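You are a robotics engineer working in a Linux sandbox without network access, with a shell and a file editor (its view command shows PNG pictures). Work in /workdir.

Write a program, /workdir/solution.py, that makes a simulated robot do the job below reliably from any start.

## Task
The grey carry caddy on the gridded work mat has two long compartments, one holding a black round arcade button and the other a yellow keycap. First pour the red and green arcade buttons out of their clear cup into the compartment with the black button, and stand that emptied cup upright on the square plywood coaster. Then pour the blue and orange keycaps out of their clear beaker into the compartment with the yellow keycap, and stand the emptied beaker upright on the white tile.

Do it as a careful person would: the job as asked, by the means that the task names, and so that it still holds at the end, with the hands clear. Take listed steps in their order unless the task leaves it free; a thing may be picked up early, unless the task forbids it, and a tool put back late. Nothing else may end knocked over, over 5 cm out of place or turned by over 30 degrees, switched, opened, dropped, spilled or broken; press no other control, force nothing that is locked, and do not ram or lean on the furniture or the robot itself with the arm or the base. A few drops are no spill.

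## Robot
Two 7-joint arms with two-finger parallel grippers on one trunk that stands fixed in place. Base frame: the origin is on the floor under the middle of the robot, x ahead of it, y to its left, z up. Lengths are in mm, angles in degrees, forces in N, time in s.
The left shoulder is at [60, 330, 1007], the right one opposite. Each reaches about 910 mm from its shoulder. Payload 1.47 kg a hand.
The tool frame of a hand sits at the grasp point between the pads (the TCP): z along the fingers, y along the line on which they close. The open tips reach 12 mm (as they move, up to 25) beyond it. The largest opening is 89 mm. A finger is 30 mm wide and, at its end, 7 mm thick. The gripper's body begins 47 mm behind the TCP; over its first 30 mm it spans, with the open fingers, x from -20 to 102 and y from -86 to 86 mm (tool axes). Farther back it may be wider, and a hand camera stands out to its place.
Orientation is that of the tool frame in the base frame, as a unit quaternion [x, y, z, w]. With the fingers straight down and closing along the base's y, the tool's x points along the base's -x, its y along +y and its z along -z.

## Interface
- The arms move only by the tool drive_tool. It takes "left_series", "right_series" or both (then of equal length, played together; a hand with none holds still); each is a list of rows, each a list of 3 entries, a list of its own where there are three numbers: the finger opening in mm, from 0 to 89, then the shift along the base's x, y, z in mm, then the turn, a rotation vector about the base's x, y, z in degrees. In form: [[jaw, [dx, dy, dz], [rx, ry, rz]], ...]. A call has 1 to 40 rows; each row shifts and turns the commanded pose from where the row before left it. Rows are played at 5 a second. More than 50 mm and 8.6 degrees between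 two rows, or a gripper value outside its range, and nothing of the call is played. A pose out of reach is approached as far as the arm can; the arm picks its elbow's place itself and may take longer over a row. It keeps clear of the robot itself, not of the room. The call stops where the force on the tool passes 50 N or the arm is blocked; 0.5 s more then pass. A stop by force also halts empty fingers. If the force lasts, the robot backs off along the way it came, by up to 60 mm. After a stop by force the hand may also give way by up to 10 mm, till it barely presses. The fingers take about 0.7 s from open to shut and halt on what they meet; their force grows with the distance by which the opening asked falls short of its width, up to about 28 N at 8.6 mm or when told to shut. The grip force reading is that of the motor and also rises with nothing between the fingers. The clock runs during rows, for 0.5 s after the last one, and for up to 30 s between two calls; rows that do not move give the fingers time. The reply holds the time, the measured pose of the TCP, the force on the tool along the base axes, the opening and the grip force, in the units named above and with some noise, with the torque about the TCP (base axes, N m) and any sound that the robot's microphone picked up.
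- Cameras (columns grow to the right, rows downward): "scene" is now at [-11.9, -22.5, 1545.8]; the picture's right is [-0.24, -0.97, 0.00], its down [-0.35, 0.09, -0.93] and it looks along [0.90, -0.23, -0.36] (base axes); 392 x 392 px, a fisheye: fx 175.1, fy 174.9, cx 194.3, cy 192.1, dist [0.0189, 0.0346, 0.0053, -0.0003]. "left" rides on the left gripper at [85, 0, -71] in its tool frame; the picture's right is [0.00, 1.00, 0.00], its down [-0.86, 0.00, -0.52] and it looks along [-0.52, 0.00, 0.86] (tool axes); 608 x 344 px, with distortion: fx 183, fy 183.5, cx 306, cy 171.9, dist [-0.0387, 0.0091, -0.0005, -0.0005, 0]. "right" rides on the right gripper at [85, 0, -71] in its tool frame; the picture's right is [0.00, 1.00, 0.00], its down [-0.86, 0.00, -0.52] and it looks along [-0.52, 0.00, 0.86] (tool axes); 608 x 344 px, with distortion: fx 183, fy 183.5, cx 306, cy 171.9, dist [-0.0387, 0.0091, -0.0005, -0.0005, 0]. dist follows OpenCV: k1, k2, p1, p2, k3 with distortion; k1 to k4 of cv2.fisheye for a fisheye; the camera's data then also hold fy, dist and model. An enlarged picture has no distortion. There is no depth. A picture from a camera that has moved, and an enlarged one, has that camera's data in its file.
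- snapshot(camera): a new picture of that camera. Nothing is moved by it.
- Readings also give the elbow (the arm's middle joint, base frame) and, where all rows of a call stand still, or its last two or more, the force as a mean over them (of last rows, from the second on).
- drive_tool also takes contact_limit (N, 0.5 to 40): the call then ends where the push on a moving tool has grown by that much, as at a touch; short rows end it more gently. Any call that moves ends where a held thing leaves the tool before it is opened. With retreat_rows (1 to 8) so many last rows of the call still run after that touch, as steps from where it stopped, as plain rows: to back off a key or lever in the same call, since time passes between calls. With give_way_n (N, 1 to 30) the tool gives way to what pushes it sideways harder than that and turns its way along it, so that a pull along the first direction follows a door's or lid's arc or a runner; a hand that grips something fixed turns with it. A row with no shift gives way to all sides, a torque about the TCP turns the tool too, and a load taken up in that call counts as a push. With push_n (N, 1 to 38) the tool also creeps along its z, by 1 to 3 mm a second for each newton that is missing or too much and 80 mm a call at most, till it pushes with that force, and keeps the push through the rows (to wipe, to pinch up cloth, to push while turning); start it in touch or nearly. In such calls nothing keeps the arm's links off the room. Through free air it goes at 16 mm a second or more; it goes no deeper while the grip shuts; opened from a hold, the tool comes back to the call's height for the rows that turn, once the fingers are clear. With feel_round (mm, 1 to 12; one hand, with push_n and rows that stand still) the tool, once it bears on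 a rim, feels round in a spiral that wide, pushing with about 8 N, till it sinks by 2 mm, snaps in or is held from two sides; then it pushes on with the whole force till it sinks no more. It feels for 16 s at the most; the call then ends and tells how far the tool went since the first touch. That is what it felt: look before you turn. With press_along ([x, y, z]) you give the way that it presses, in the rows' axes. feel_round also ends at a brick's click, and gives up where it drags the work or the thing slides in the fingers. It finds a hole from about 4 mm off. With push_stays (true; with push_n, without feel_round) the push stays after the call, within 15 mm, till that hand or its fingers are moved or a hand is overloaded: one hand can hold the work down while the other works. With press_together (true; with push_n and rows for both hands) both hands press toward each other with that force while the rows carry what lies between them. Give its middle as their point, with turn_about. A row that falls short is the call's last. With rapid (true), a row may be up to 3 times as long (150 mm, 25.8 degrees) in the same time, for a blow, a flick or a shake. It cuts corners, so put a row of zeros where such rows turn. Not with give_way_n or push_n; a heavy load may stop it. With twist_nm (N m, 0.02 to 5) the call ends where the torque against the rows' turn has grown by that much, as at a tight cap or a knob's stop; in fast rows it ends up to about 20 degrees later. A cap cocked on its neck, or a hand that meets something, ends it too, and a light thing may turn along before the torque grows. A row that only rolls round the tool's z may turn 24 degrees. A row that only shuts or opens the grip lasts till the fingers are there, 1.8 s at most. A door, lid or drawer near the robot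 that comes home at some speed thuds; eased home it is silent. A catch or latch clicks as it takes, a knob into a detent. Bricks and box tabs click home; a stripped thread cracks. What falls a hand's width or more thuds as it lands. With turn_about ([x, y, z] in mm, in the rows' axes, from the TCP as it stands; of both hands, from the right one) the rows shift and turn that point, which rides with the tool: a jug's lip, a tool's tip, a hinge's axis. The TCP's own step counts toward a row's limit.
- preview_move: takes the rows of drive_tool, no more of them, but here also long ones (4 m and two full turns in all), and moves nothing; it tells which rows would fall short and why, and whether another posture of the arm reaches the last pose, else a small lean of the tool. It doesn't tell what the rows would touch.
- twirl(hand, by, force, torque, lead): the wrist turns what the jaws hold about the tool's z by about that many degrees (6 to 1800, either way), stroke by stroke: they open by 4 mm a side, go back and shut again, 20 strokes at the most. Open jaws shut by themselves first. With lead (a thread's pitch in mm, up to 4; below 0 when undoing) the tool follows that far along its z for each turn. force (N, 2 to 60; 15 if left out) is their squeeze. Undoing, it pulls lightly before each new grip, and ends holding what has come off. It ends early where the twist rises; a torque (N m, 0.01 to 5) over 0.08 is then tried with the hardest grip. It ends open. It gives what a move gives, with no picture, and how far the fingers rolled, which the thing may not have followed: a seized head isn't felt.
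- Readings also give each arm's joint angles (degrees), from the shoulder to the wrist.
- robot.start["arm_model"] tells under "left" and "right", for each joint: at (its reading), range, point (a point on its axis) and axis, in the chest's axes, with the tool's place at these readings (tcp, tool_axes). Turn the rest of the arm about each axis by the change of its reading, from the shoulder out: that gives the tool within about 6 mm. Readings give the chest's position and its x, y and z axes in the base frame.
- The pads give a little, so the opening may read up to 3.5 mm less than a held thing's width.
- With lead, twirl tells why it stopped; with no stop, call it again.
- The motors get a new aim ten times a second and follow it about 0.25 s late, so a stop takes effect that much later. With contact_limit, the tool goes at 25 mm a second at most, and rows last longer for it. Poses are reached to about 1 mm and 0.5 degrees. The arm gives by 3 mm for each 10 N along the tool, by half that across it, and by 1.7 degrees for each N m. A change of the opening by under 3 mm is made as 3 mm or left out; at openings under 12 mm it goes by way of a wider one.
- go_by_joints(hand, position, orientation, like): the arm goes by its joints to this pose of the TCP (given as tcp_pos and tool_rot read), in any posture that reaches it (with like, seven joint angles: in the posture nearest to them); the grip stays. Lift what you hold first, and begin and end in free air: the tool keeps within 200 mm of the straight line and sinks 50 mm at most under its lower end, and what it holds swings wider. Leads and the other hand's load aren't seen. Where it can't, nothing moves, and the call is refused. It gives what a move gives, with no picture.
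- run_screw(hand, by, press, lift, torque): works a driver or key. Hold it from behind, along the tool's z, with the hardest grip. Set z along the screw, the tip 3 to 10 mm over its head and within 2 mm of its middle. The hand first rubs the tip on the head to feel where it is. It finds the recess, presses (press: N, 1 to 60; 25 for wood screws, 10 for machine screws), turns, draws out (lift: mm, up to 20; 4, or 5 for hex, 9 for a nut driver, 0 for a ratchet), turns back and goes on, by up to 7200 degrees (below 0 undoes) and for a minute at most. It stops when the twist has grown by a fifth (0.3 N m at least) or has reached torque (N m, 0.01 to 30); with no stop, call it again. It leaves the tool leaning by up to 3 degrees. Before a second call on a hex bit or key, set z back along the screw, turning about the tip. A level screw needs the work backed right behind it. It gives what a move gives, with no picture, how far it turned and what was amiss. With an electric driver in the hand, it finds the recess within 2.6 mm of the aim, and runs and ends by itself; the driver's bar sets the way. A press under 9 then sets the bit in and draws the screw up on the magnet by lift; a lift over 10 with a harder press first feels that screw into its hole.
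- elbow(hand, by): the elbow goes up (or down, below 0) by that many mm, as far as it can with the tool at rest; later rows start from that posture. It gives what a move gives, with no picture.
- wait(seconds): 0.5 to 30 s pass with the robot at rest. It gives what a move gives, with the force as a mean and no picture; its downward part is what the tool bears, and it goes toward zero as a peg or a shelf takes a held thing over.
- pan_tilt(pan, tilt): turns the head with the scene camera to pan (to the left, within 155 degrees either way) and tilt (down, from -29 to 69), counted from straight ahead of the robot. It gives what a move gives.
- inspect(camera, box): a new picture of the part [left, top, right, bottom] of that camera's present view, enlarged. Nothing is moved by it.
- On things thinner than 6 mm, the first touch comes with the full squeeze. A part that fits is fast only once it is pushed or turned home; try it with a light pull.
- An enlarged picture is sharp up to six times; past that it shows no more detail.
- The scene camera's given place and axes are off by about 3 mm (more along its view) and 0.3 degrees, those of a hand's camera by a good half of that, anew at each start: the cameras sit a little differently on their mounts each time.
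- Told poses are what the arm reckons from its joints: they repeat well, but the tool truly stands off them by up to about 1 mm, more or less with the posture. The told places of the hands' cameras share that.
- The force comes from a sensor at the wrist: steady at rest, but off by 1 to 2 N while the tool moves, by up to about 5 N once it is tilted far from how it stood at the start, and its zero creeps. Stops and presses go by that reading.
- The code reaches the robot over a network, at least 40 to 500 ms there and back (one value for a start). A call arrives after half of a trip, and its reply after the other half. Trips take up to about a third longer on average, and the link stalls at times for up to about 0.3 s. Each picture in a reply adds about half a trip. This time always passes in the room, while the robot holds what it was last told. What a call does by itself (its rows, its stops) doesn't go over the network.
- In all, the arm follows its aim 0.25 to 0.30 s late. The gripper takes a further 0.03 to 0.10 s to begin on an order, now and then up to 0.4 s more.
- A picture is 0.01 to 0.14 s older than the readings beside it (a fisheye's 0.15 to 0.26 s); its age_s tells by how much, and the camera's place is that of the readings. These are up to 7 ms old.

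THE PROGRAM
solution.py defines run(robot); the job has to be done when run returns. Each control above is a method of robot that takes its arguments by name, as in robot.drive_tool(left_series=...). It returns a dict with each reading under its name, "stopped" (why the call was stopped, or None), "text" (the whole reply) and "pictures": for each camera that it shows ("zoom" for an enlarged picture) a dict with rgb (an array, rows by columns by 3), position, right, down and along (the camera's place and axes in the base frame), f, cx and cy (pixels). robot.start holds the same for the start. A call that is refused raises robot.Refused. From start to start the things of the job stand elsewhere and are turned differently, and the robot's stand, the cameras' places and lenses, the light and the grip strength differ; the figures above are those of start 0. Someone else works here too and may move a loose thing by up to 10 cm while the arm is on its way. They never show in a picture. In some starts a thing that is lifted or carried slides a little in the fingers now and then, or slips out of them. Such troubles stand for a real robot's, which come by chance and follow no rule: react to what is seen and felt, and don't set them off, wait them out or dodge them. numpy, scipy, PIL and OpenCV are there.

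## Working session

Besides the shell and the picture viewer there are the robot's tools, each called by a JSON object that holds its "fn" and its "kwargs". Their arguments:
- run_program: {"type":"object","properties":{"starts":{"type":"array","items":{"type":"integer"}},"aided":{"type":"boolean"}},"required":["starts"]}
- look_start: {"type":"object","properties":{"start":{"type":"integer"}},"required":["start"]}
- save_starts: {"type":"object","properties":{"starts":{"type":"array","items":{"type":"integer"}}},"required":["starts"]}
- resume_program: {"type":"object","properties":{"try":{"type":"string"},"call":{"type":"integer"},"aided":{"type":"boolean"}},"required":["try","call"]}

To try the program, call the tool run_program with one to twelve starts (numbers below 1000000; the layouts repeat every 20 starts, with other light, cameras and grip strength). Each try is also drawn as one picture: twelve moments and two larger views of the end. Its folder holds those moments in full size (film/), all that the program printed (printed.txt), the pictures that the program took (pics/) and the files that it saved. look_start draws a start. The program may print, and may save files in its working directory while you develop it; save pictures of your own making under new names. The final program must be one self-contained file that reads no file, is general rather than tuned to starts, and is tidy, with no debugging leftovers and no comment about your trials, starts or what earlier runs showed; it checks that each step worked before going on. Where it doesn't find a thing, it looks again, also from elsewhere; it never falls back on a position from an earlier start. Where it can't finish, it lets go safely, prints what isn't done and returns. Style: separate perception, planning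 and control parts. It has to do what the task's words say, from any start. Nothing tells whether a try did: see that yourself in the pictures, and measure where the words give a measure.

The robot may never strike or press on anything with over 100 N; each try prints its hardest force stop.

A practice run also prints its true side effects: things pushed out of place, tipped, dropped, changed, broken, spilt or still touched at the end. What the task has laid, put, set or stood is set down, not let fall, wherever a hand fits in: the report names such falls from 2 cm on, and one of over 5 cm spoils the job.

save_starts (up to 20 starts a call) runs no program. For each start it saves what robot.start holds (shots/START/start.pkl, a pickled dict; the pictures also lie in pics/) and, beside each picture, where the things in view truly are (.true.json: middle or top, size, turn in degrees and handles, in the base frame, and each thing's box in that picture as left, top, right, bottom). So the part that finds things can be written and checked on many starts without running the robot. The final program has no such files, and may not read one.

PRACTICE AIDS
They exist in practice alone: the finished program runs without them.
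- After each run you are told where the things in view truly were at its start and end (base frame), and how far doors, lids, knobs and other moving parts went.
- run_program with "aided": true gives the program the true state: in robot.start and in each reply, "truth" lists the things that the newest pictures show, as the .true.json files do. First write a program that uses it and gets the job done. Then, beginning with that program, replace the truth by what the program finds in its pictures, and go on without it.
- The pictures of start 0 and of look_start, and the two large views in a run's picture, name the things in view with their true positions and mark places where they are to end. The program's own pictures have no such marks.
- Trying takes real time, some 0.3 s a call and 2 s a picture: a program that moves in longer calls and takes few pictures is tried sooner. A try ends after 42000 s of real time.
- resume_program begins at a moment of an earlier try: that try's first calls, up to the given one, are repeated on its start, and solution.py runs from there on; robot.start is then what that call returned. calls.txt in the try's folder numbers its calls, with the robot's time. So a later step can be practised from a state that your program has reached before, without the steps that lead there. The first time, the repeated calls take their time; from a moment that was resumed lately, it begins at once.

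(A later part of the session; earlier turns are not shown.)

```bash
cd /workdir; ls; wc -l src/*.py src_v6/*.py; cat build.sh; diff src_v6/d_control.py src/d_control.py; diff src_v6/c_plan.py src/c_plan.py
```

```text
__pycache__
build.sh
data.py
devlib.py
harness.py
margins.py
mont.py
pics
rehearse.py
runs
shots
showlog.py
sl.sh
slips.py
solution.py
solution_final_v2.py.txt
solution_final_v3.py.txt
solution_final_v4.py.txt
solution_final_v5.py.txt
solution_final_v6.py.txt
src
src_v1
src_v2
src_v3
src_v5
src_v5a
src_v6
start0
sub.py
view
   135 src/a_head.py
   451 src/b_see.py
   327 src/c_plan.py
   563 src/d_control.py
    25 src/fault_a.py
    29 src/fault_b.py
    21 src/fault_c.py
    26 src/fault_d.py
    18 src/fault_e.py
    13 src/fault_f.py
    12 src/fault_p.py
    16 src/fault_q.py
    24 src/fault_r.py
    17 src/stub.py
    45 src/z_dev.py
   129 src_v6/a_head.py
   427 src_v6/b_see.py
   327 src_v6/c_plan.py
   563 src_v6/d_control.py
    25 src_v6/fault_a.py
    29 src_v6/fault_b.py
    21 src_v6/fault_c.py
    26 src_v6/fault_d.py
    18 src_v6/fault_e.py
    13 src_v6/fault_f.py
    12 src_v6/fault_p.py
    16 src_v6/fault_q.py
    17 src_v6/stub.py
    45 src_v6/z_dev.py
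  3390 total
#!/bin/bash
# build.sh dev|final [fault file]
cd /workdir
case $1 in
 dev) cat src/a_head.py src/b_see.py src/c_plan.py src/d_control.py src/z_dev.py $2 > solution.py;;
 final) cat src/a_head.py src/b_see.py src/c_plan.py src/d_control.py | grep -v '^ *DEBUG\[' > solution.py;;
esac
python3 -c "import solution"
```

```bash
cd /workdir; cat src/a_head.py src/c_plan.py
```

```text
"""Pour two clear vessels into their compartments of a caddy and stand each on its pad.

The file has four parts: the things of the job, perception (pictures to places),
planning (places to paths) and control (driving the robot and checking each step).
Lengths are in mm and angles in degrees, in the base frame unless said otherwise.
"""

import itertools
from collections import namedtuple

import cv2
import numpy as np
from scipy.spatial.transform import Rotation

# ======================================================================================
# The things of the job, and common geometry
# ======================================================================================

Vessel = namedtuple("Vessel", "name height rim foot width piece_height contents")
Pad = namedtuple("Pad", "name side thickness colour")
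Task = namedtuple("Task", "vessel marker pad")

CUP = Vessel("cup", 85.0, 37.0, 28.0, 73.5, 20.0, ("red", "green"))
BEAKER = Vessel("beaker", 95.0, 34.5, 33.0, 69.0, 11.0, ("blue", "orange"))
COASTER = Pad("coaster", 90.0, 5.0, "wood")
TILE = Pad("tile", 100.0, 7.0, "white")
TASKS = (Task(CUP, "black", COASTER), Task(BEAKER, "yellow", TILE))

UP = np.array([0.0, 0.0, 1.0])
Pose = namedtuple("Pose", "p R")


def unit(vector):
    return vector / np.linalg.norm(vector, axis=-1, keepdims=True)


def heading(azimuth):
    """The level direction that lies `azimuth` to the left of straight ahead."""
    return np.array([np.cos(np.radians(azimuth)), np.sin(np.radians(azimuth)), 0.0])


def circle(centre, radius, count=16):
    """Points on a level circle."""
    return centre + radius * np.array([heading(360.0 * k / count) for k in range(count)])


def turn_matrix(rotation_vector):
    return Rotation.from_rotvec(rotation_vector, degrees=True).as_matrix()


def turn_between(first, second):
    """The rotation vector that takes one orientation to another."""
    return Rotation.from_matrix(second @ first.T).as_rotvec(degrees=True)


def shifted(pose, shift):
    return Pose(pose.p + shift, pose.R)


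def at_height(pose, z):
    return Pose(np.array([pose.p[0], pose.p[1], z]), pose.R)


def between(first, second, share):
    """The pose that lies a share of the way from one pose to another."""
    return Pose(first.p + share * (second.p - first.p), turn_matrix(share * turn_between(first.R, second.R)) @ first.R)


def is_upright(pose):
    return pose.R[2, 2] > 0.9


def level_gap(first, second):
    return float(np.linalg.norm(np.asarray(first)[:2] - np.asarray(second)[:2]))


class Caddy:
    """The caddy's place and shape. Its own x runs along the divider, its z up from its base."""

    HALF_LENGTH, HALF_WIDTH, CORNER, BEAD = 176.0, 126.0, 36.0, 4.0
    FLOOR, RIM, TOP = 4.0, 118.0, 210.0
    HANDLE_HALF_LENGTH, DIVIDER_HALF_WIDTH = 100.0, 6.0

    def __init__(self, centre, yaw):
        self.centre = np.asarray(centre, float)
        self.yaw = (yaw + 90.0) % 180.0 - 90.0
        self.axes = turn_matrix(self.yaw * UP)

    def to_base(self, points):
        return self.centre + np.asarray(points, float) @ self.axes.T

    def to_own(self, points):
        return (points - self.centre) @ self.axes

    def lies_at(self, centres, yaw):
        """Whether it lies at the given places with the given yaw, as nearly as a look can tell."""
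        turn = abs((yaw - self.yaw + 90.0) % 180.0 - 90.0)
        return (np.linalg.norm(centres[..., :2] - self.centre[:2], axis=-1) < 14.0) & (turn < 2.5)

    @classmethod
    def beyond_rim(cls, own):
        """Level distance from the rim's middle line, below zero on its inner side."""
        over = np.abs(own[..., :2]) - (cls.HALF_LENGTH - cls.CORNER, cls.HALF_WIDTH - cls.CORNER)
        outside = np.linalg.norm(np.maximum(over, 0.0), axis=-1)
        return outside + np.minimum(over.max(axis=-1), 0.0) - cls.CORNER

    def surrounds(self, points, margin=0.0):
        """Whether points, seen from above, lie within the rim or at most the margin beyond it."""
        return self.beyond_rim(self.to_own(points)) <= margin

    def distance(self, points):
        """Distance of points from the caddy's walls and divider."""
        own = self.to_own(points)
        x, y, z = np.abs(own[..., 0]), np.abs(own[..., 1]), own[..., 2]
        wall = np.hypot(np.maximum(np.abs(self.beyond_rim(own)) - self.BEAD, 0.0), np.maximum(z - self.RIM, 0.0))
        slope = (self.TOP - self.RIM) / (self.HALF_LENGTH - self.HANDLE_HALF_LENGTH)
        off_slope = (z - self.RIM + slope * (x - self.HALF_LENGTH)) / np.hypot(1.0, slope)
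        off_plate = np.maximum(np.maximum(off_slope, z - self.TOP), x - self.HALF_LENGTH)
        divider = np.hypot(np.maximum(y - self.DIVIDER_HALF_WIDTH, 0.0), np.maximum(off_plate, 0.0))
        return np.minimum(wall, divider)


def lying_frame(vessel, azimuth, pitch=0.0):
    """The axes of a vessel on its side: x downward and z toward its mouth, which the pitch raises off the ground."""
    taper = np.degrees(np.arctan((vessel.rim - vessel.foot) / vessel.height))
    return turn_matrix(azimuth * UP) @ turn_matrix((0.0, 90.0 - taper - pitch, 0.0))


def vessel_rings(vessel, count, levels):
    """Points on the vessel's wall, about the middle of its foot with z along its axis."""
    rings = [circle(level * vessel.height * UP, vessel.foot + level * (vessel.rim - vessel.foot), count)
             for level in levels]
    return np.vstack(rings)


# ======================================================================================
# Planning
# ======================================================================================

OPEN = 89.0
GRIP_SLANT = 45.0       # how far the fingers point below level when they hold an upright vessel
GRIP_DEPTH = 25.0       # how far below its rim they hold it
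GRIP_REACH = 6.0        # how far beyond the TCP its axis passes
STAND_OFF = 105.0       # length of the straight way in to a grasp
CARRY_GAP = 44.0        # height of a carried vessel over a pad or a rim: more than it can slide in the fingers
CAMERA_PLACE = np.array([85.0, 0.0, -71.0])
SIGHT_ANGLE = 17.0      # from the fingers' direction to the middle of the camera's free view
HAND_OFFSETS = (30, 40, 20, 50, 60, 10, 75, 0, -15, 90, -30)
TILTS = (0, 30, 60, 80, 95, 110, 125, 140)
LEAST_GAP = 6.0
ELBOW, STRETCHED = 3, 22.0      # the elbow's place among the joints, and its angle in a stretched arm
RIGHTING_HOLDS = ((45.0, 0.0), (45.0, 180.0), (30.0, 180.0), (15.0, 180.0), (0.0, 180.0))   # slant and roll
STEEP_HOLDS = ((88.0, 0.0), (83.0, 0.0), (76.0, 0.0))
RIGHTING_HEIGHT = 70.0


class Arm:
    """Kinematics of one arm, for many postures at once. Joint angles are in radians."""

    def __init__(self, start, side):
        model = start["arm_model"][side]
        chest, origin = np.array(start["chest axes"]).T, np.array(start["chest position"])
        self.inward = 1.0 if side == "right" else -1.0
        self.rest = np.radians(model["at"])
        self.low, self.high = np.radians(model["range"]).T
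        self.low[ELBOW] = np.radians(STRETCHED)
        self.points = np.array(model["point"]) @ chest.T + origin
        self.axes = unit(np.array(model["axis"]) @ chest.T)
        self.tcp = chest @ model["tcp"] + origin
        self.tool = Rotation.from_matrix(chest @ np.array(model["tool_axes"]).T).as_matrix()

    def azimuth(self, point, offset=0.0):
        """The direction from the shoulder to a point, turned by `offset` toward the robot's middle."""
        way = np.asarray(point)[:2] - self.points[0, :2]
        return np.degrees(np.arctan2(way[1], way[0])) + self.inward * offset

    def forward(self, joints):
        turn, shift = np.tile(np.eye(3), (len(joints), 1, 1)), np.zeros((len(joints), 3))
        points, axes = [], []
        for point, axis, angle in zip(self.points, self.axes, (joints - self.rest).T):
            points.append(turn @ point + shift)
            axes.append(turn @ axis)
            turn = turn @ Rotation.from_rotvec(angle[:, None] * axis).as_matrix()
            shift = points[-1] - turn @ point
        return turn @ self.tcp + shift, turn @ self.tool, np.stack(points, 1), np.stack(axes, 1)

    def toward(self, joints, places, turns, rounds=2):
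        """Least joint motion toward the poses, as the robot's own controller makes it."""
        for _ in range(rounds):
            tcp, tool, points, axes = self.forward(joints)
            twist = Rotation.from_matrix(turns @ tool.transpose(0, 2, 1)).as_rotvec()
            error = np.hstack([(places - tcp) / 300.0, twist])
            columns = np.concatenate([np.cross(axes, tcp[:, None] - points) / 300.0, axes], axis=2)
            normal = columns.transpose(0, 2, 1) @ columns + 1e-4 * np.eye(6)
            step = (columns @ np.linalg.solve(normal, error[..., None]))[..., 0]
            joints = joints + step * (0.4 / np.maximum(np.abs(step).max(axis=1, keepdims=True), 0.4))
        return joints, np.linalg.norm(error[:, :3], axis=1) * 300.0, points

    def easy_posture(self, pose):
        """Joint angles in degrees for a pose, with the elbow up and the wrist free to roll for pouring."""
        seed = np.radians([[-10.0, 0.0, 5.0, 100.0, 20.0, 70.0, 130.0]])
        return np.degrees(self.toward(seed, pose.p[None], pose.R[None], rounds=30)[0][0])


def hand_balls(opening):
    """Balls (x, y, z, radius) that cover the hand, in the tool frame."""
    half = opening / 2
    balls = [(89, 0, -82, 22), (55, 0, -105, 18)] + [(0, 0, z, 45) for z in (-180, -220, -260)]
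    for side in (-1, 1):
        balls += [(x, side * (half + 5), z, 8) for x in (-8, 8) for z in (12, -5, -22)]
        balls += [(0, side * (half + 12), -40, 20), (0, side * (half + 24), -68, 20)]
        balls += [(0, side * 18, z, 38) for z in (-80, -110, -140)]
    return np.array(balls, float)


def usual_hold(vessel, slant=GRIP_SLANT, roll=0.0):
    """The pose of a gripped vessel's foot in the tool frame; a roll of 180 puts the camera on the high side."""
    upright = (slanted_hand(0.0, slant) @ turn_matrix(roll * UP)).T
    return Pose(GRIP_REACH * UP - (vessel.height - GRIP_DEPTH) * upright[:, 2], upright)


def load_balls(vessel, hold):
    """Balls that cover the hand and the vessel in it, with some room under its foot for sliding."""
    wall = hold.p + vessel_rings(vessel, 16, (-0.22, 0.0, 0.33, 0.66, 1.0)) @ hold.R.T
    return np.vstack([hand_balls(vessel.width), np.column_stack([wall, np.ones(len(wall))])])


def slanted_hand(azimuth, slant):
    """Fingers along the azimuth and slanting down, closing level, with the camera on the low side."""
    ahead, slant = heading(azimuth), np.radians(slant)
    z = np.cos(slant) * ahead - np.sin(slant) * UP
    x = -np.sin(slant) * ahead - np.cos(slant) * UP
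    return np.column_stack([x, np.cross(z, x), z])


def azimuth_of(pose):
    return np.degrees(np.arctan2(pose.R[1, 2], pose.R[0, 2]))


def viewing_pose(eye, target, azimuth):
    """The hand's pose that puts its camera at `eye` with `target` clear of the fingers."""
    sight = unit(target - eye)
    ahead = unit(heading(azimuth) - (heading(azimuth) @ sight) * sight)
    cos, sin = np.cos(np.radians(SIGHT_ANGLE)), np.sin(np.radians(SIGHT_ANGLE))
    x, z = -cos * ahead - sin * sight, cos * sight - sin * ahead
    turn = np.column_stack([x, np.cross(z, x), z])
    return Pose(eye - turn @ CAMERA_PLACE, turn)


def lookout_pose(arm, ahead=0.0, inward=0.0):
    """Where a hand waits (high, out to its own side, with a view of the bench), or a place near that."""
    place = arm.points[0] + (440.0 + ahead, (inward - 50.0) * arm.inward, 195.0)
    return Pose(place, slanted_hand(25.0 * arm.inward, 80.0))


def pose_holding(hold, foot, azimuth, frame=np.eye(3)):
    """The hand's pose that has the vessel's foot at `foot` and its axis along the frame's z, upright by default."""
    turn = frame @ turn_matrix(azimuth * UP) @ hold.R.T
    return Pose(foot - turn @ hold.p, turn)


def hold_of(foot, hand):
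    """The hold that a hand's pose gives on a vessel, whose x is taken to lie along the fingers."""
    axis = foot.R[:, 2] @ hand.R
    beside = unit(np.cross(axis, UP))
    return Pose((foot.p - hand.p) @ hand.R, np.column_stack([np.cross(beside, axis), beside, axis]))


def backed_off(pose, distance):
    return shifted(pose, -distance * pose.R[:, 2])


class Scene:
    """What is known of the bench: the obstacles, and the places of the things of the job."""

    def __init__(self):
        self.table = None
        self.caddy = None
        self.vessels = {}
        self.pads = {}
        self.compartments = {}

    def clearance(self, balls, ignore=None):
        """The least gap from balls (last but one axis) to the caddy and the vessels; for big ones, to the bench too."""
        centres, radii = balls[..., :3], balls[..., 3]
        gap = np.minimum(self.caddy.distance(centres), np.where(radii > 10.0, centres[..., 2] - self.table, np.inf))
        for vessel, foot in self.vessels.items():
            if vessel != ignore:
                beside = np.linalg.norm(centres[..., :2] - foot[:2], axis=-1) - vessel.rim
                above = centres[..., 2] - foot[2] - vessel.height
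                gap = np.minimum(gap, np.hypot(np.maximum(beside, 0.0), np.maximum(above, 0.0)))
        return (gap - radii).min(axis=-1)


def placed_balls(balls, places, turns):
    centres = places[..., None, :] + np.einsum("...ij,kj->...ki", turns, balls[:, :3])
    return np.concatenate([centres, np.broadcast_to(balls[:, 3:], centres.shape[:-1] + (1,))], axis=-1)


def fine_steps(paths, step=20.0, turn_step=6.0):
    """Paths with equally many poses, cut into small steps: arrays of places and of turns."""
    places = np.array([[pose.p for pose in path] for path in paths])
    turns = np.array([[pose.R for pose in path] for path in paths])
    fine_places, fine_turns = [], []
    for k in range(places.shape[1] - 1):
        shift = places[:, k + 1] - places[:, k]
        twist = Rotation.from_matrix(turns[:, k + 1] @ turns[:, k].transpose(0, 2, 1)).as_rotvec(degrees=True)
        size = max(np.linalg.norm(shift, axis=1).max() / step, np.linalg.norm(twist, axis=1).max() / turn_step)
        for share in np.linspace(0.0, 1.0, int(size) + 2)[1:]:
            fine_places.append(places[:, k] + share * shift)
            fine_turns.append(turn_matrix(share * twist) @ turns[:, k])
    return np.stack(fine_places, 1), np.stack(fine_turns, 1)


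class Planner:
    """Rehearses paths for one hand from its present pose, and ranks them."""

    def __init__(self, arm, scene, pose, joints, balls):
        self.arm, self.scene, self.pose, self.balls = arm, scene, pose, balls
        self.joints = np.radians(joints)
        self.joints[ELBOW] = max(self.joints[ELBOW], np.radians(STRETCHED + 10.0))

    def rank(self, paths, costs=0.0, ignore=None):
        """The paths that keep clear of things, the easiest for the arm first."""
        places, turns = fine_steps([[self.pose] + path for path in paths])
        gaps = self.scene.clearance(placed_balls(self.balls, places, turns), ignore)
        gap_now = self.scene.clearance(placed_balls(self.balls, *self.pose), ignore)
        joints, track, miss = np.tile(self.joints, (len(paths), 1)), [], 0.0
        for k in range(places.shape[1]):
            joints, error, points = self.arm.toward(joints, places[:, k], turns[:, k])
            forearm = points[:, 4, None] + np.linspace(0.0, 0.6, 4)[:, None] * (points[:, 3] - points[:, 4])[:, None]
            forearm = np.concatenate([forearm, np.full(forearm.shape[:2] + (1,), 55.0)], axis=-1)
            gaps[:, k] = np.minimum(gaps[:, k], self.scene.clearance(forearm))
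            track.append(joints)
            miss = np.maximum(miss, error)
        track = np.stack(track, 1)
        room = np.degrees(np.minimum(track - self.arm.low, self.arm.high - track)).min(axis=1)
        moves = np.degrees(np.abs(np.diff(track, axis=1)))
        gap = gaps.min(axis=1)
        costs = (costs + 0.004 * moves.sum(axis=(1, 2)) + 0.05 * moves.max(axis=(1, 2), initial=0.0)
                 + 0.04 * (np.maximum(20.0 - room, 0.0) ** 2).sum(axis=1) + np.maximum(miss - 6.0, 0.0)
                 + 0.02 * np.maximum(24.0 - gap, 0.0) ** 2)
        return [paths[k] for k in np.argsort(costs) if gap[k] >= min(LEAST_GAP, gap_now - 1.0)]

    def routes(self, goals, costs, tails=None, ignore=None, descents=(1.0,)):
        """Ranked paths to any of the goals, each followed by its tail.

        They go straight, or over the top and down at one of the given shares of the way, rather early than late.
        """
        paths, totals = [], []
        for goal, cost, tail in zip(goals, costs, tails or itertools.repeat([])):
            paths.append([between(self.pose, goal, share) for share in (0.25, 0.5, 0.75)] + [goal] + tail)
            totals.append(cost + 3.0 * np.mean(descents))
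            for rise, share in itertools.product((150.0, 230.0, 310.0), descents):
                z, edge = max(self.scene.table + rise, self.pose.p[2], goal.p[2]), between(self.pose, goal, share)
                paths.append([at_height(self.pose, z), at_height(edge, z), at_height(edge, goal.p[2]), goal] + tail)
                totals.append(cost + 3.0 * share + 0.3 + rise / 400.0)
        return self.rank(paths, np.array(totals), ignore)

    def to_view(self, eyes, target, offsets):
        """Paths to a pose whose camera looks at the target from one of the given places."""
        choices = list(itertools.product(eyes, offsets))
        goals = [viewing_pose(eye, target, self.arm.azimuth(target, offset)) for eye, offset in choices]
        return self.routes(goals, 0.05 * np.arange(len(goals)))

    def to_close_view(self, target, elevation, offset):
        """Paths to a pose that looks down at a point from close by, from about the given direction."""
        steep = np.radians(elevation)
        aheads = [heading(self.arm.azimuth(target, offset + more)) for more in (0.0, -15.0, 15.0)]
        eyes = [target + 270.0 * (np.sin(steep) * UP - np.cos(steep) * ahead) for ahead in aheads]
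        return self.to_view(eyes, target, offset + np.array([0.0, -15.0, 15.0, -30.0, 30.0]))

    def to_compartment_view(self, side, along):
        """Paths to a pose that sees a compartment's floor from over the given place along it."""
        caddy = self.scene.caddy
        eyes = [caddy.to_base((along, side * 70.0, height)) for height in (400.0, 360.0)]
        return self.to_view(eyes, caddy.to_base((-20.0, side * 62.0, Caddy.FLOOR)), (180, 165, 195, 150, 210))

    def to_grasp(self, vessel):
        """Paths that end with the stand-off pose and the grasp."""
        foot, hold = self.scene.vessels[vessel], usual_hold(vessel)
        grasps = [pose_holding(hold, foot, self.arm.azimuth(foot, offset)) for offset in HAND_OFFSETS]
        return self.routes([backed_off(grasp, STAND_OFF) for grasp in grasps], 0.15 * np.arange(len(grasps)),
                           [[grasp] for grasp in grasps], ignore=vessel)

    def to_rescue(self, vessel, stray, spot):
        """Paths that take a vessel from above: one that lies on its side, or one that stands in the caddy.

        They end with the stand-off pose, the grasp, a lifted pose and one with the vessel upright over the spot.
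        Above the grasp the hand may lean toward its shoulder, to stay in reach.
        """
        caddy, across = self.scene.caddy, heading(self.arm.azimuth(stray.p) - 90.0)
        if is_upright(stray):
            toward_divider = caddy.yaw - 90.0 * np.sign(caddy.to_own(stray.p)[1])
            frame, holds, lift = turn_matrix(toward_divider * UP), STEEP_HOLDS, Caddy.RIM + CARRY_GAP
        else:
            frame, holds, lift = stray.R, RIGHTING_HOLDS, RIGHTING_HEIGHT
        goals, costs, tails = [], [], []
        for (slant, roll), spin, lean, offset in itertools.product(holds, span(18.0, 9.0), (0.0, 20.0), (30, -10, 70)):
            hold = usual_hold(vessel, slant, roll)
            grasp = pose_holding(hold, stray.p, spin, frame)
            leaning = Pose(grasp.p, turn_matrix(lean * across) @ grasp.R)
            upright = pose_holding(hold, spot + lift * UP, self.arm.azimuth(spot, offset))
            goals.append(shifted(leaning, -STAND_OFF * grasp.R[:, 2]))
            costs.append(0.1 * abs(spin) + 0.03 * (GRIP_SLANT - slant) + 0.2 * lean)
            tails.append([grasp, shifted(leaning, (lift - 10.0) * UP), upright])
        return self.routes(goals, costs, tails, ignore=vessel)

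    def to_upright(self, hold, spot):
        """Paths that turn the vessel upright, high over the spot."""
        azimuths = [self.arm.azimuth(spot, offset) for offset in HAND_OFFSETS]
        goals = [pose_holding(hold, spot + RIGHTING_HEIGHT * UP, azimuth) for azimuth in azimuths]
        return self.routes(goals, 0.05 * np.arange(len(goals)))

    def to_set_down(self, hold, spot):
        """Paths that keep the vessel low where they can, and end with a pose just over the spot and one on it."""
        stands = [pose_holding(hold, spot, self.arm.azimuth(spot, offset)) for offset in HAND_OFFSETS]
        released = np.array([min(self.scene.clearance(placed_balls(hand_balls(OPEN), *backed_off(stand, way)))
                                 for way in (0.0, 35.0, 70.0)) for stand in stands])
        costs = 0.15 * np.arange(len(stands)) + 0.02 * np.maximum(24.0 - released, 0.0) ** 2
        return self.routes([shifted(stand, CARRY_GAP * UP) for stand in stands], costs, [[stand] for stand in stands],
                           descents=(0.3, 0.45, 0.6, 0.8, 1.0))

    def pour_poses(self, vessel, hold, side, tilts, along, swing, grip_side, last_spin):
        """Poses that tip the vessel over a compartment, its mouth toward the robot, as low as is safe.

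        `along` is the lip's place along the compartment, `swing` turns the mouth toward the
        outer wall, and the hand rolls round the vessel's axis so that it stays above it.
        """
        caddy = self.scene.caddy
        mouth = -heading(caddy.yaw - side * swing)
        beside = np.cross(mouth, UP) * grip_side
        lip = caddy.to_base((along, side * (70.0 + 0.25 * swing), Caddy.RIM))
        spins = np.interp(tilts, (0, 60, 95, 125), (135, 90, 40 + last_spin / 2, last_spin))
        lifts = np.arange(-5.0, 220.0, 5.0)
        poses, heights = [], []
        for tilt, spin in zip(np.radians(tilts), np.radians(spins)):
            axis = np.sin(tilt) * mouth + np.cos(tilt) * UP
            top = np.sin(tilt) * UP - np.cos(tilt) * mouth
            to_hand = np.cos(spin) * top + np.sin(spin) * beside
            turn = np.column_stack([-to_hand, np.cross(axis, -to_hand), axis]) @ hold.R.T
            place = lip + vessel.rim * top - vessel.height * axis - turn @ hold.p
            gaps = self.scene.clearance(placed_balls(self.balls, place + lifts[:, None] * UP, turn))
            foot_low = (vessel.height * axis[2] - (vessel.rim - vessel.foot) * top[2]) - lifts
            too_near = np.flatnonzero((gaps < 16.0) | (foot_low > -CARRY_GAP * axis[2]))
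            lift = lifts[min(too_near[-1] + 1, len(lifts) - 1)] if len(too_near) else lifts[0]
            poses.append(Pose(place + lift * UP, turn))
            heights.append(lift)
        return poses, heights

    def to_pour(self, vessel, hold, side, last_tilt):
        """Paths that rise, go over the compartment on the given side and end with one pose for each tilt."""
        paths, costs, tilts = [], [], [tilt for tilt in TILTS if tilt <= last_tilt]
        for choice in itertools.product((-70.0, -35.0, 0.0), (0.0, 10.0, 20.0, 30.0),
                                        {side, -self.arm.inward}, (20.0, 35.0, 50.0)):
            poses, heights = self.pour_poses(vessel, hold, side, tilts, *choice)
            z = max(poses[0].p[2], self.pose.p[2])
            paths.append([at_height(self.pose, z), at_height(poses[0], z)] + poses)
            costs.append(0.05 * np.mean(heights[3:]) + 0.03 * choice[1] + 0.004 * abs(choice[0] + 35.0))
        return self.rank(paths, np.array(costs))
```

```bash
cd /workdir; cat src/b_see.py
```

```text
# ======================================================================================
# Perception
# ======================================================================================

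REACH_LOW, REACH_HIGH = np.array([300.0, -800.0]), np.array([1100.0, 800.0])
FINGER_ROW, PALM_ROW = 0.57, 0.86   # shares of a hand camera's picture above the fingers and above the palm
OUT_OF_SIGHT = -1000.0


def lattice(*ranges):
    return np.stack(np.meshgrid(*ranges, indexing="ij"), axis=-1).reshape(-1, len(ranges))


def span(reach, step):
    return np.arange(-reach, reach + step / 2, step)


def ramp(values, start, width):
    return np.clip((values - start) / width, 0.0, 1.0)


def blurred(image, sigma):
    return cv2.GaussianBlur(image, (0, 0), sigma)


def slopes(image):
    """An image's derivatives along its columns and along its rows."""
    return cv2.Sobel(image, cv2.CV_32F, 1, 0, scale=0.125), cv2.Sobel(image, cv2.CV_32F, 0, 1, scale=0.125)


def white_balanced(rgb):
    """The picture with its greyish parts made grey."""
    low, high = rgb.min(axis=2), rgb.max(axis=2)
    greyish = rgb[(low > 0.8 * high) & (low > 60.0) & (high < 245.0)]
    if len(greyish) < 500:
        return rgb
    return rgb / np.median(greyish / greyish.mean(axis=1, keepdims=True), axis=0)


class View:
    """A picture together with the camera that took it."""

    def __init__(self, picture, on_hand=False):
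        self.rgb = white_balanced(np.asarray(picture["rgb"], np.float32))
        self.eye = np.array(picture["position"], float)
        self.axes = np.column_stack([picture["right"], picture["down"], picture["along"]])
        self.focal = np.array([picture["f"], picture.get("fy", picture["f"])])
        self.middle = np.array([picture["cx"], picture["cy"]])
        self.distortion = picture.get("dist", [0.0] * 5)
        rows = np.linspace(0.0, 1.0, len(self.rgb))[:, None] * np.full(self.rgb.shape[1], on_hand)
        self.free, self.off_palm = (rows < FINGER_ROW).astype(np.float32), (rows < PALM_ROW).astype(np.float32)
        self.shade = np.log(self.rgb.mean(axis=2) + 12.0)

    def project(self, points):
        """Pixels (column, row) of points; those out of sight land far outside the picture."""
        own = (points - self.eye) @ self.axes
        depth = np.maximum(own[..., 2], 1e-3)
        x, y = own[..., 0] / depth, own[..., 1] / depth
        square = np.minimum(x * x + y * y, 6.0)
        k1, k2, p1, p2, k3 = self.distortion
        gain = 1.0 + square * (k1 + square * (k2 + square * k3))
        bent = np.stack([x * gain + 2 * p1 * x * y + p2 * (square + 2 * x * x),
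                         y * gain + 2 * p2 * x * y + p1 * (square + 2 * y * y)], axis=-1)
        return np.where(square[..., None] < 6.0, bent * self.focal + self.middle, OUT_OF_SIGHT).astype(np.float32)

    def box(self, points):
        """The part of the picture that holds the points."""
        pixels, size = self.project(points), self.rgb.shape[1::-1]
        return np.clip([pixels.min(axis=0), pixels.max(axis=0)], 0, size).astype(int).ravel().tolist()

    def covered(self, points):
        """A mask of the part of the picture that the points span."""
        pixels, mask = self.project(points).astype(np.int32), np.zeros_like(self.free)
        in_sight = pixels[pixels[:, 0] != OUT_OF_SIGHT]
        return cv2.fillConvexPoly(mask, cv2.convexHull(in_sight), 1.0) if len(in_sight) else mask


def sampled(image, pixels):
    """An image's values at a table of pixels, zero outside it."""
    return cv2.remap(image, pixels, None, cv2.INTER_LINEAR, borderMode=cv2.BORDER_CONSTANT)


class Grid:
    """Level points at even spacing: x grows with the row and y with the column."""

    def __init__(self, z, step, near=None, reach=0.0):
        low, high = (REACH_LOW, REACH_HIGH) if near is None else (near[:2] - reach, near[:2] + reach)
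        x, y = np.meshgrid(*(np.arange(low[k], high[k] + step / 2, step) for k in (0, 1)), indexing="ij")
        self.step, self.points = step, np.stack([x, y, np.full_like(x, z)], axis=-1)

    def seen_from_above(self, view, image, mask):
        """An image of the view, redrawn on the grid, and where that lies within the mask."""
        pixels = view.project(self.points)
        valid = cv2.erode((sampled(mask, pixels) > 0.999).astype(np.float32), np.ones((5, 5), np.uint8))
        return cv2.remap(image, pixels, None, cv2.INTER_LINEAR, borderMode=cv2.BORDER_REPLICATE), valid

    def along_outline(self, image, offsets, weights=1.0):
        """For each grid point, the weighted mean of the image at the given level offsets from it."""
        half = int(np.abs(offsets).max() / self.step) + 1
        kernel = np.zeros((2 * half + 1, 2 * half + 1), np.float32)
        np.add.at(kernel, tuple(np.rint(offsets[:, :2] / self.step).astype(int).T + half), weights / len(offsets))
        return cv2.filter2D(image, -1, kernel, borderType=cv2.BORDER_CONSTANT)

    def best(self, scores):
        """The place and the value of the highest score."""
        return self.points[np.unravel_index(scores.argmax(), scores.shape)], float(scores.max())


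# ---- the bench


def fine_pattern(grid, view):
    shade, valid = grid.seen_from_above(view, blurred(view.shade, grid.step / 5.0), view.free)
    detail = blurred(shade, 0.8) - blurred(shade, 2.5)
    return valid * detail / np.sqrt(blurred(detail * detail, 5.0) + 4e-4)


def find_table(pairs):
    """The height of the bench: the level on which the two views of each pair show the same pattern."""
    def agreement(z, step):
        grid = Grid(z, step)
        return sum((fine_pattern(grid, first) * fine_pattern(grid, second)).mean() for first, second in pairs)

    rough = max(np.arange(600.0, 1000.0, 8.0), key=lambda z: agreement(z, 5.0))
    return float(max(rough + span(8.0, 1.0), key=lambda z: agreement(z, 2.5)))


# ---- the caddy


def rim_side(half_length, half_width):
    """Points along the side of the rim that lies `half_length` out along x, and the outward direction at each."""
    straight = half_width - Caddy.CORNER
    along = span(straight + Caddy.CORNER * np.pi / 4, 5.0)
    on_straight = np.clip(along, -straight, straight)
    angle = (along - on_straight) / Caddy.CORNER
    outward = np.column_stack([np.cos(angle), np.sin(angle)])
    return lattice([half_length - Caddy.CORNER], on_straight) + Caddy.CORNER * outward, outward


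def turned(points, yaw):
    return points @ turn_matrix(yaw * UP)[:2, :2].T


def bright_lines(grid, view):
    """Narrow bright lines on the grid, as the cosine and sine of twice the direction across them."""
    shade, valid = grid.seen_from_above(view, view.shade, view.off_palm)
    along_y, along_x = slopes(blurred(shade, 3.5 / grid.step))
    (xy, xx), yy = slopes(along_x), slopes(along_y)[0]
    lines = np.stack([yy - xx, -2 * xy]) * (4.0 / grid.step) ** 2
    return valid * (xx + yy < 0) * lines / (np.linalg.norm(lines, axis=0) + 0.03)


def match_rim(views, grid, yaws, known):
    """The best place, score and yaw. The sides' scores are multiplied, so that all four have to show."""
    def side_score(points, outward, out):
        offsets, (x, y) = turned(points, out), turned(outward, out).T
        score = grid.along_outline(cosines, offsets, x * x - y * y) + grid.along_outline(sines, offsets, 2 * x * y)
        return np.maximum(score, 0.0) + 0.02

    lines = np.mean([bright_lines(grid, view) for view in views], axis=0, dtype=np.float32)
    cosines, sines = (blurred(part, 0.7) for part in lines)
    sides = 2 * [rim_side(Caddy.HALF_LENGTH, Caddy.HALF_WIDTH), rim_side(Caddy.HALF_WIDTH, Caddy.HALF_LENGTH)]
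    matches = []
    for yaw in yaws:
        scores = [side_score(*side, yaw + 90.0 * k) for k, side in enumerate(sides)]
        unmoved = known is not None and known.lies_at(grid.points, yaw)
        matches.append(grid.best(np.prod(scores, axis=0) ** 0.25 * (1.0 + 0.5 * unmoved)) + (yaw,))
    return max(matches, key=lambda match: match[1])


def find_caddy(views, table, known=None):
    """The caddy, found by the bright bead of its rim: the known one unless it has clearly moved; None if not seen."""
    z = table + Caddy.RIM - 2.0
    centre, _, yaw = match_rim(views, Grid(z, 4.0), np.arange(-90.0, 90.0, 3.0), known)
    centre, score, yaw = match_rim(views, Grid(z, 2.0, centre, 240.0), yaw + span(2.0, 0.5), known)
    DEBUG['score'] = score
    if score < 0.22:
        return None
    return known if known is not None and known.lies_at(centre, yaw) else Caddy((centre[0], centre[1], table), yaw)


# ---- the pads


def pad_evidence(grid, view, pad):
    """On the grid: the direction in which it turns brighter, and how much it has the pad's colour."""
    rgb, valid = grid.seen_from_above(view, view.rgb, view.free)
    along_y, along_x = slopes(blurred(np.log(rgb[..., 0] + 12.0), 0.8))
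    rise = np.stack([along_x, along_y])
    warmth = (rgb[..., 0] - rgb[..., 2]) / (rgb[..., 0] + 20.0)
    warm = ramp(warmth, 0.1, 0.1)
    colour = ramp(rgb[..., 0], 90.0, 40.0) * (warm if pad.colour == "wood" else 1.0 - warm)
    return valid * rise / (np.linalg.norm(rise, axis=0) + 0.08), valid * colour


def match_pad(view, pad, caddy, grid, yaws):
    """The best place, score and yaw. The clearest side is left out, so that a mere edge or corner counts little."""
    rise, colour = pad_evidence(grid, view, pad)
    inside = cv2.blur(colour, (int(0.6 * pad.side / grid.step) | 1,) * 2)
    weight = (0.2 + 0.8 * inside) * ~caddy.surrounds(grid.points)
    edge = pad.side * lattice((0.5,), span(0.46, 0.04))
    matches = []
    for yaw in yaws:
        sides = np.array([grid.along_outline(np.tensordot(-heading(out)[:2], rise, 1), turned(edge, out))
                          for out in yaw + np.arange(0.0, 360.0, 90.0)])
        edges = (sides.sum(axis=0) - sides.max(axis=0)) / 3
        matches.append(grid.best(edges * weight) + (yaw,))
    return max(matches, key=lambda match: match[1])


def find_pad(views, pad, caddy, near=None):
    """The middle of a pad's top, found as a bright square of its size and colour; None if it is not seen."""
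    z, found = caddy.centre[2] + pad.thickness, []
    for view in views:
        centre, _, yaw = match_pad(view, pad, caddy, Grid(z, 4.0, near, 200.0), np.arange(0.0, 90.0, 5.0))
        found.append(match_pad(view, pad, caddy, Grid(z, 1.5, centre, pad.side), yaw + span(4.0, 1.0)))
    centre, score, _ = max(found, key=lambda match: match[1])
    DEBUG['score'] = [round(f[1], 2) for f in found]
    expected = near is not None and level_gap(centre, near) < 25.0
    return centre if score > (0.2 if expected else 0.45) else None


# ---- the loose pieces

Colour = namedtuple("Colour", "hue spread saturation")
COLOURS = {"red": Colour(358.0, 16.0, 0.11), "green": Colour(128.0, 38.0, 0.09), "blue": Colour(230.0, 18.0, 0.27),
           "orange": Colour(16.0, 11.0, 0.36), "yellow": Colour(48.0, 12.0, 0.3)}


def colour_share(view, colour):
    """For each pixel, from 0 to 1: how clearly it has the colour."""
    hue, saturation, value = cv2.split(cv2.cvtColor(blurred(view.rgb, 0.7), cv2.COLOR_RGB2HSV))
    nearness = 1.0 - np.abs((hue - colour.hue + 180.0) % 360.0 - 180.0) / colour.spread
    return ramp(nearness, -0.2, 0.4) * ramp(saturation, colour.saturation, 0.1) * ramp(value, 35.0, 25.0)


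def contents_evidence(view, vessel, grid):
    """For each of the vessel's pieces and each place of its foot, from 0 to 1: how clearly the piece shows in it."""
    size = int(2 * (vessel.foot - 6.0) / grid.step) | 1
    disc = cv2.getStructuringElement(cv2.MORPH_ELLIPSE, (size, size))
    pixels = view.project(grid.points + vessel.piece_height * UP)
    evidence = []
    for colour in vessel.contents:
        share = sampled(colour_share(view, COLOURS[colour]) * view.free, pixels)
        spots = blurred(share, 4.0 / grid.step) - 1.5 * blurred(share, 22.0 / grid.step)
        evidence.append(cv2.dilate(np.clip(spots / 0.3, 0.0, 1.0), disc).ravel())
    return evidence


# ---- the vessels

FLANK_POINTS, RIM_POINTS = 14, 28
PART_WEIGHTS = (0.2, 0.2, 0.15, 0.45)   # of the flanks, the thin rim and the thick foot, which shows most clearly


def edge_field(view, sigma):
    """Edge strength from 0 to 1, as the cosine and sine of twice the direction across the edge."""
    across, down = slopes(blurred(np.log(view.rgb + 30.0), 0.6))
    xx, yy, xy = (blurred(product.mean(axis=2), sigma) for product in (across * across, down * down, across * down))
    energy = xx + yy + 1e-9
    strength = np.sqrt(energy) / (np.sqrt(energy) + 0.025)
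    return np.stack([xx - yy, 2 * xy], axis=-1) * (view.off_palm * strength / energy)[..., None]


def vessel_outline(vessel, feet, axes, eye):
    """Points and directions of the lines that a vessel shows to an eye: its flanks, rim and foot."""
    feet, axes = np.broadcast_arrays(feet[:, None], axes[:, None])
    eye_height = np.sum((eye - feet) * axes, axis=-1, keepdims=True)
    sideways = eye - feet - eye_height * axes
    front = unit(sideways)
    beside = np.cross(axes, front)
    flare = (vessel.rim - vessel.foot) / vessel.height
    cos = np.clip((vessel.foot + flare * eye_height) / np.linalg.norm(sideways, axis=-1, keepdims=True), -1.0, 1.0)
    heights = np.linspace(0.06, 0.94, FLANK_POINTS)[:, None] * vessel.height
    lines = []
    for side in (-1.0, 1.0):
        out = cos * front + side * np.sqrt(1.0 - cos * cos) * beside
        lines.append((feet + heights * axes + (vessel.foot + flare * heights) * out, axes + flare * out))
    for height, radius, angle in ((vessel.height, vessel.rim, np.arange(RIM_POINTS) * 2 * np.pi / RIM_POINTS),
                                  (0.5, vessel.foot, np.linspace(-1.1, 1.1, 16)),
                                  (3.0, vessel.foot - 2.0, np.pi + np.linspace(-1.1, 1.1, 10))):
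        cos, sin = np.cos(angle)[:, None], np.sin(angle)[:, None]
        lines.append((feet + height * axes + radius * (cos * front + sin * beside), cos * beside - sin * front))
    lines = [np.broadcast_arrays(*line) for line in lines]
    return tuple(np.concatenate(part, axis=1) for part in zip(*lines))


def outline_support(view, field, vessel, feet, axes):
    """For each pose of the vessel and each point of its outline: how well the picture's edge there follows it."""
    points, directions = vessel_outline(vessel, feet, axes, view.eye)
    pixels = view.project(points)
    x, y = np.moveaxis(view.project(points + 0.5 * directions) - pixels, -1, 0)
    edges = sampled(field, pixels)
    return ((y * y - x * x) * edges[..., 0] - 2 * x * y * edges[..., 1]) / (x * x + y * y + 1e-9)


def outline_scores(view, field, vessel, feet, axes=UP[None]):
    return outline_support(view, field, vessel, feet, axes).mean(axis=1)


def lying_scores(views, fields, vessel, feet, axis):
    """Scores for a vessel on its side. Those of its parts are multiplied, so that no mere line passes for it."""
    support = np.mean([outline_support(view, field, vessel, feet, axis[None])
                       for view, field in zip(views, fields)], axis=0)
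    parts = np.split(support, np.cumsum([FLANK_POINTS, FLANK_POINTS, RIM_POINTS]), axis=1)
    DEBUG['parts'] = np.array([part.mean(axis=1) for part in parts]).T
    return np.prod([np.maximum(part.mean(axis=1), 0.02) ** weight for part, weight in zip(parts, PART_WEIGHTS)], axis=0)


def fit_standing(views, vessel, feet, preference=0.0):
    """The foot, near one of the given ones and on its level, whose outline fits the views best, and its scores."""
    def scores(places, sigma):
        return np.array([outline_scores(view, edge_field(view, sigma), vessel, places) for view in views])

    rough = feet[np.argmax(scores(feet, 1.5).mean(axis=0) + preference)]
    nearby = rough + lattice(span(8.0, 1.0), span(8.0, 1.0), span(4.0, 2.0))
    fine = scores(nearby, 0.8)
    best = fine.mean(axis=0).argmax()
    return np.append(nearby[best, :2], rough[2]), fine[:, best]


def find_filled(views, vessel, table, near=None):
    """The middle of a standing vessel's foot, by the pieces in it and its outline; None if it is not seen."""
    grid = Grid(table, 3.0, near, 150.0)
    feet = grid.points.reshape(-1, 3)
    pieces = np.array([contents_evidence(view, vessel, grid) for view in views])
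    together = np.sqrt((pieces.mean(axis=0) + 0.02).prod(axis=0))
    likely = np.argsort(-together)[:600]
    foot, outline = fit_standing(views, vessel, feet[likely], 0.5 * together[likely])
    shown = pieces[..., np.linalg.norm(feet - foot, axis=1) < 12.0].max(axis=(0, 2)) > 0.4
    DEBUG['score'] = (round(float(pieces[..., np.linalg.norm(feet - foot, axis=1) < 12.0].max(axis=(0, 2)).min()), 2), round(float(outline.max()), 2))
    seen = (shown.all() and outline.max() > 0.2) or (shown.any() and near is not None and outline.max() > 0.33)
    return foot if seen else None


def find_standing(views, vessel, near, reach):
    """The middle of a standing vessel's foot, by its outline alone; None if it is not seen within the reach."""
    foot, outline = fit_standing(views, vessel, Grid(near[2], 3.0, near, reach).points.reshape(-1, 3))
    DEBUG['score'] = (1.0, round(float(outline.mean()), 2)); DEBUG['each'] = outline.round(2)
    return foot if outline.mean() > 0.32 else None


def fit_lying(views, vessel, ground, most_pitch=0.0):
    """The pose of the foot of a vessel on its side, over one of the ground points, that fits best, and its score.

    Its ends are told apart by the taper, and by the thick foot showing more clearly than the thin rim.
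    """
    def best_fit(places, attitudes, sigma):
        fields, fits = [edge_field(view, sigma) for view in views], []
        for azimuth, pitch in attitudes:
            frame = lying_frame(vessel, azimuth, pitch)
            rise = (vessel.rim + vessel.foot + vessel.height * np.sin(np.radians(abs(pitch)))) / 2
            feet = places + rise * UP - vessel.height / 2 * frame[:, 2]
            scores = lying_scores(views, fields, vessel, feet, frame[:, 2])
            fits.append((scores.max(), azimuth, pitch, places[scores.argmax()], Pose(feet[scores.argmax()], frame)))
        DEBUG['score'] = (1.0, round(float(max(fits)[0]), 2)); DEBUG['both'] = [round(float(max(f)[0]), 2) for f in (fits[:len(fits) // 2], fits[len(fits) // 2:])]; DEBUG['az'] = float(max(fits)[1] % 360), float(max(fits)[2])
        return max(fits)

    _, azimuth, pitch, place, _ = best_fit(ground, lattice(np.arange(0.0, 360.0, 10.0), span(most_pitch, 16.0)), 1.8)
    nearby = lattice(span(8.0, 2.0), span(most_pitch / 2, 4.0))
    attitudes = np.vstack([nearby + (azimuth, pitch), nearby + (azimuth + 180.0, -pitch)])
    score, *_, pose = best_fit(place + lattice(span(9.0, 1.5), span(9.0, 1.5), span(4.0, 2.0)), attitudes, 0.8)
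    DEBUG['parts'] = [lying_scores(views, [edge_field(view, 0.8) for view in views], vessel, pose.p[None], pose.R[:, 2]), DEBUG['parts']][1].round(2).tolist()
    return pose, score


def find_lying(views, vessel, caddy, near, reach):
    """The pose of the foot of a vessel that lies on the bench; None if it is not seen within the reach."""
    points = Grid(caddy.centre[2], 5.0, near, reach).points
    beside_caddy = points[~caddy.surrounds(points, 20.0)]
    if not len(beside_caddy):
        return None
    pose, score = fit_lying(views, vessel, beside_caddy)
    return pose if score > 0.29 else None


def find_hold(view, vessel, hand, hold):
    """The pose of the held vessel in the tool frame, which changes as it slides and swivels in the fingers."""
    usual = usual_hold(vessel)
    grip = usual.p + (vessel.height - GRIP_DEPTH) * usual.R[:, 2]
    change = np.zeros(4)
    for sigma, reaches, steps in ((1.5, (27.0, 2.0, 27.0, 20.0), (3.0, 2.0, 3.0, 2.5)),
                                  (0.8, (3.0, 1.0, 3.0, 3.0), (1.0, 1.0, 1.0, 1.0))):
        changes = change + lattice(*map(span, reaches, steps))
        turns = turn_matrix(changes[:, 3:] * (0.0, 1.0, 0.0))
        feet, axes = grip + changes[:, :3] + turns @ (usual.p - grip), turns @ usual.R[:, 2]
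        scores = outline_scores(view, edge_field(view, sigma), vessel, hand.p + feet @ hand.R.T, axes @ hand.R.T)
        slide, swivel = np.linalg.norm(feet - hold.p, axis=1), np.linalg.norm(axes - hold.R[:, 2], axis=1)
        best = np.argmax(scores - 0.002 * slide - 0.2 * swivel)
        change = changes[best]
    DEBUG['score'] = round(float(scores[best]), 2); DEBUG['change'] = change
    return Pose(feet[best], turns[best] @ usual.R)


def holds_pieces(view, vessel, load):
    """Whether a piece lies on the bottom of the upright vessel in the hand."""
    wall = vessel_rings(vessel, 24, (0.0, (vessel.piece_height + 8.0) / vessel.height)) * (0.85, 0.85, 1.0)
    bottom = view.covered(load.p + wall @ load.R.T)
    shares = [np.average(colour_share(view, COLOURS[colour]), weights=bottom) for colour in vessel.contents]
    DEBUG['share'] = np.round(shares, 3)
    return max(shares) > 0.012


# ---- what lies in the caddy


def on_floor(view, image, caddy, side):
    """An image of the view, redrawn on a compartment's floor with a pixel for each mm, where that is in sight."""
    own = lattice(span(162.0, 1.0), side * (58.0 + span(52.0, 1.0)), [Caddy.FLOOR + 8.0]).reshape(325, 105, 3)
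    eye = caddy.to_own(view.eye)
    at_rim = own + (eye - own) * (Caddy.RIM - own[..., 2:]) / (eye[2] - own[..., 2:])
    in_sight = (Caddy.beyond_rim(at_rim) < -Caddy.BEAD) & (side * at_rim[..., 1] > Caddy.DIVIDER_HALF_WIDTH)
    return sampled(image, view.project(caddy.to_base(own))), in_sight


def piece_evidence(view, caddy, side, colour):
    """From 0 to 1: how clearly a piece of the colour lies in a compartment."""
    if colour == "black":
        shade, in_sight = on_floor(view, view.shade, caddy, side)
        around = cv2.morphologyEx(blurred(shade, 2.0), cv2.MORPH_CLOSE, np.ones((41, 41), np.uint8))
        share = ramp(around - shade, 0.3, 0.3)
    else:
        against_grey = COLOURS[colour]._replace(saturation=0.18)
        share, in_sight = on_floor(view, colour_share(view, against_grey), caddy, side)
    return float(blurred(share * in_sight, 5.0).max())


def find_in_compartment(views, vessel, caddy, side):
    """The pose of the foot of a vessel that stands or lies in a compartment; None if it is not seen there."""
    def floor(step):
        return caddy.to_base(lattice(span(132.0, step), side * (62.0 + span(21.0, step)), [Caddy.FLOOR]))

    foot, outline = fit_standing(views, vessel, floor(3.0))
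    lying, score = fit_lying(views, vessel, floor(6.0), most_pitch=16.0)
    DEBUG['standing'] = outline.round(2)
    if max(outline.mean(), score) < 0.36:
        return None
    return lying if score > outline.mean() else Pose(foot, np.eye(3))


def find_black_side(views, caddy):
    """The side (1 or -1) with the black button, the yellow keycap being on the other; None if unclear."""
    def evidence(side, colour):
        return max(piece_evidence(view, caddy, side, colour) for view in views)

    lead = sum(side * (evidence(side, "black") - evidence(side, "yellow")) for side in (1, -1))
    DEBUG['score'] = round(lead, 2)
    return int(np.sign(lead)) if abs(lead) > 0.6 else None
```

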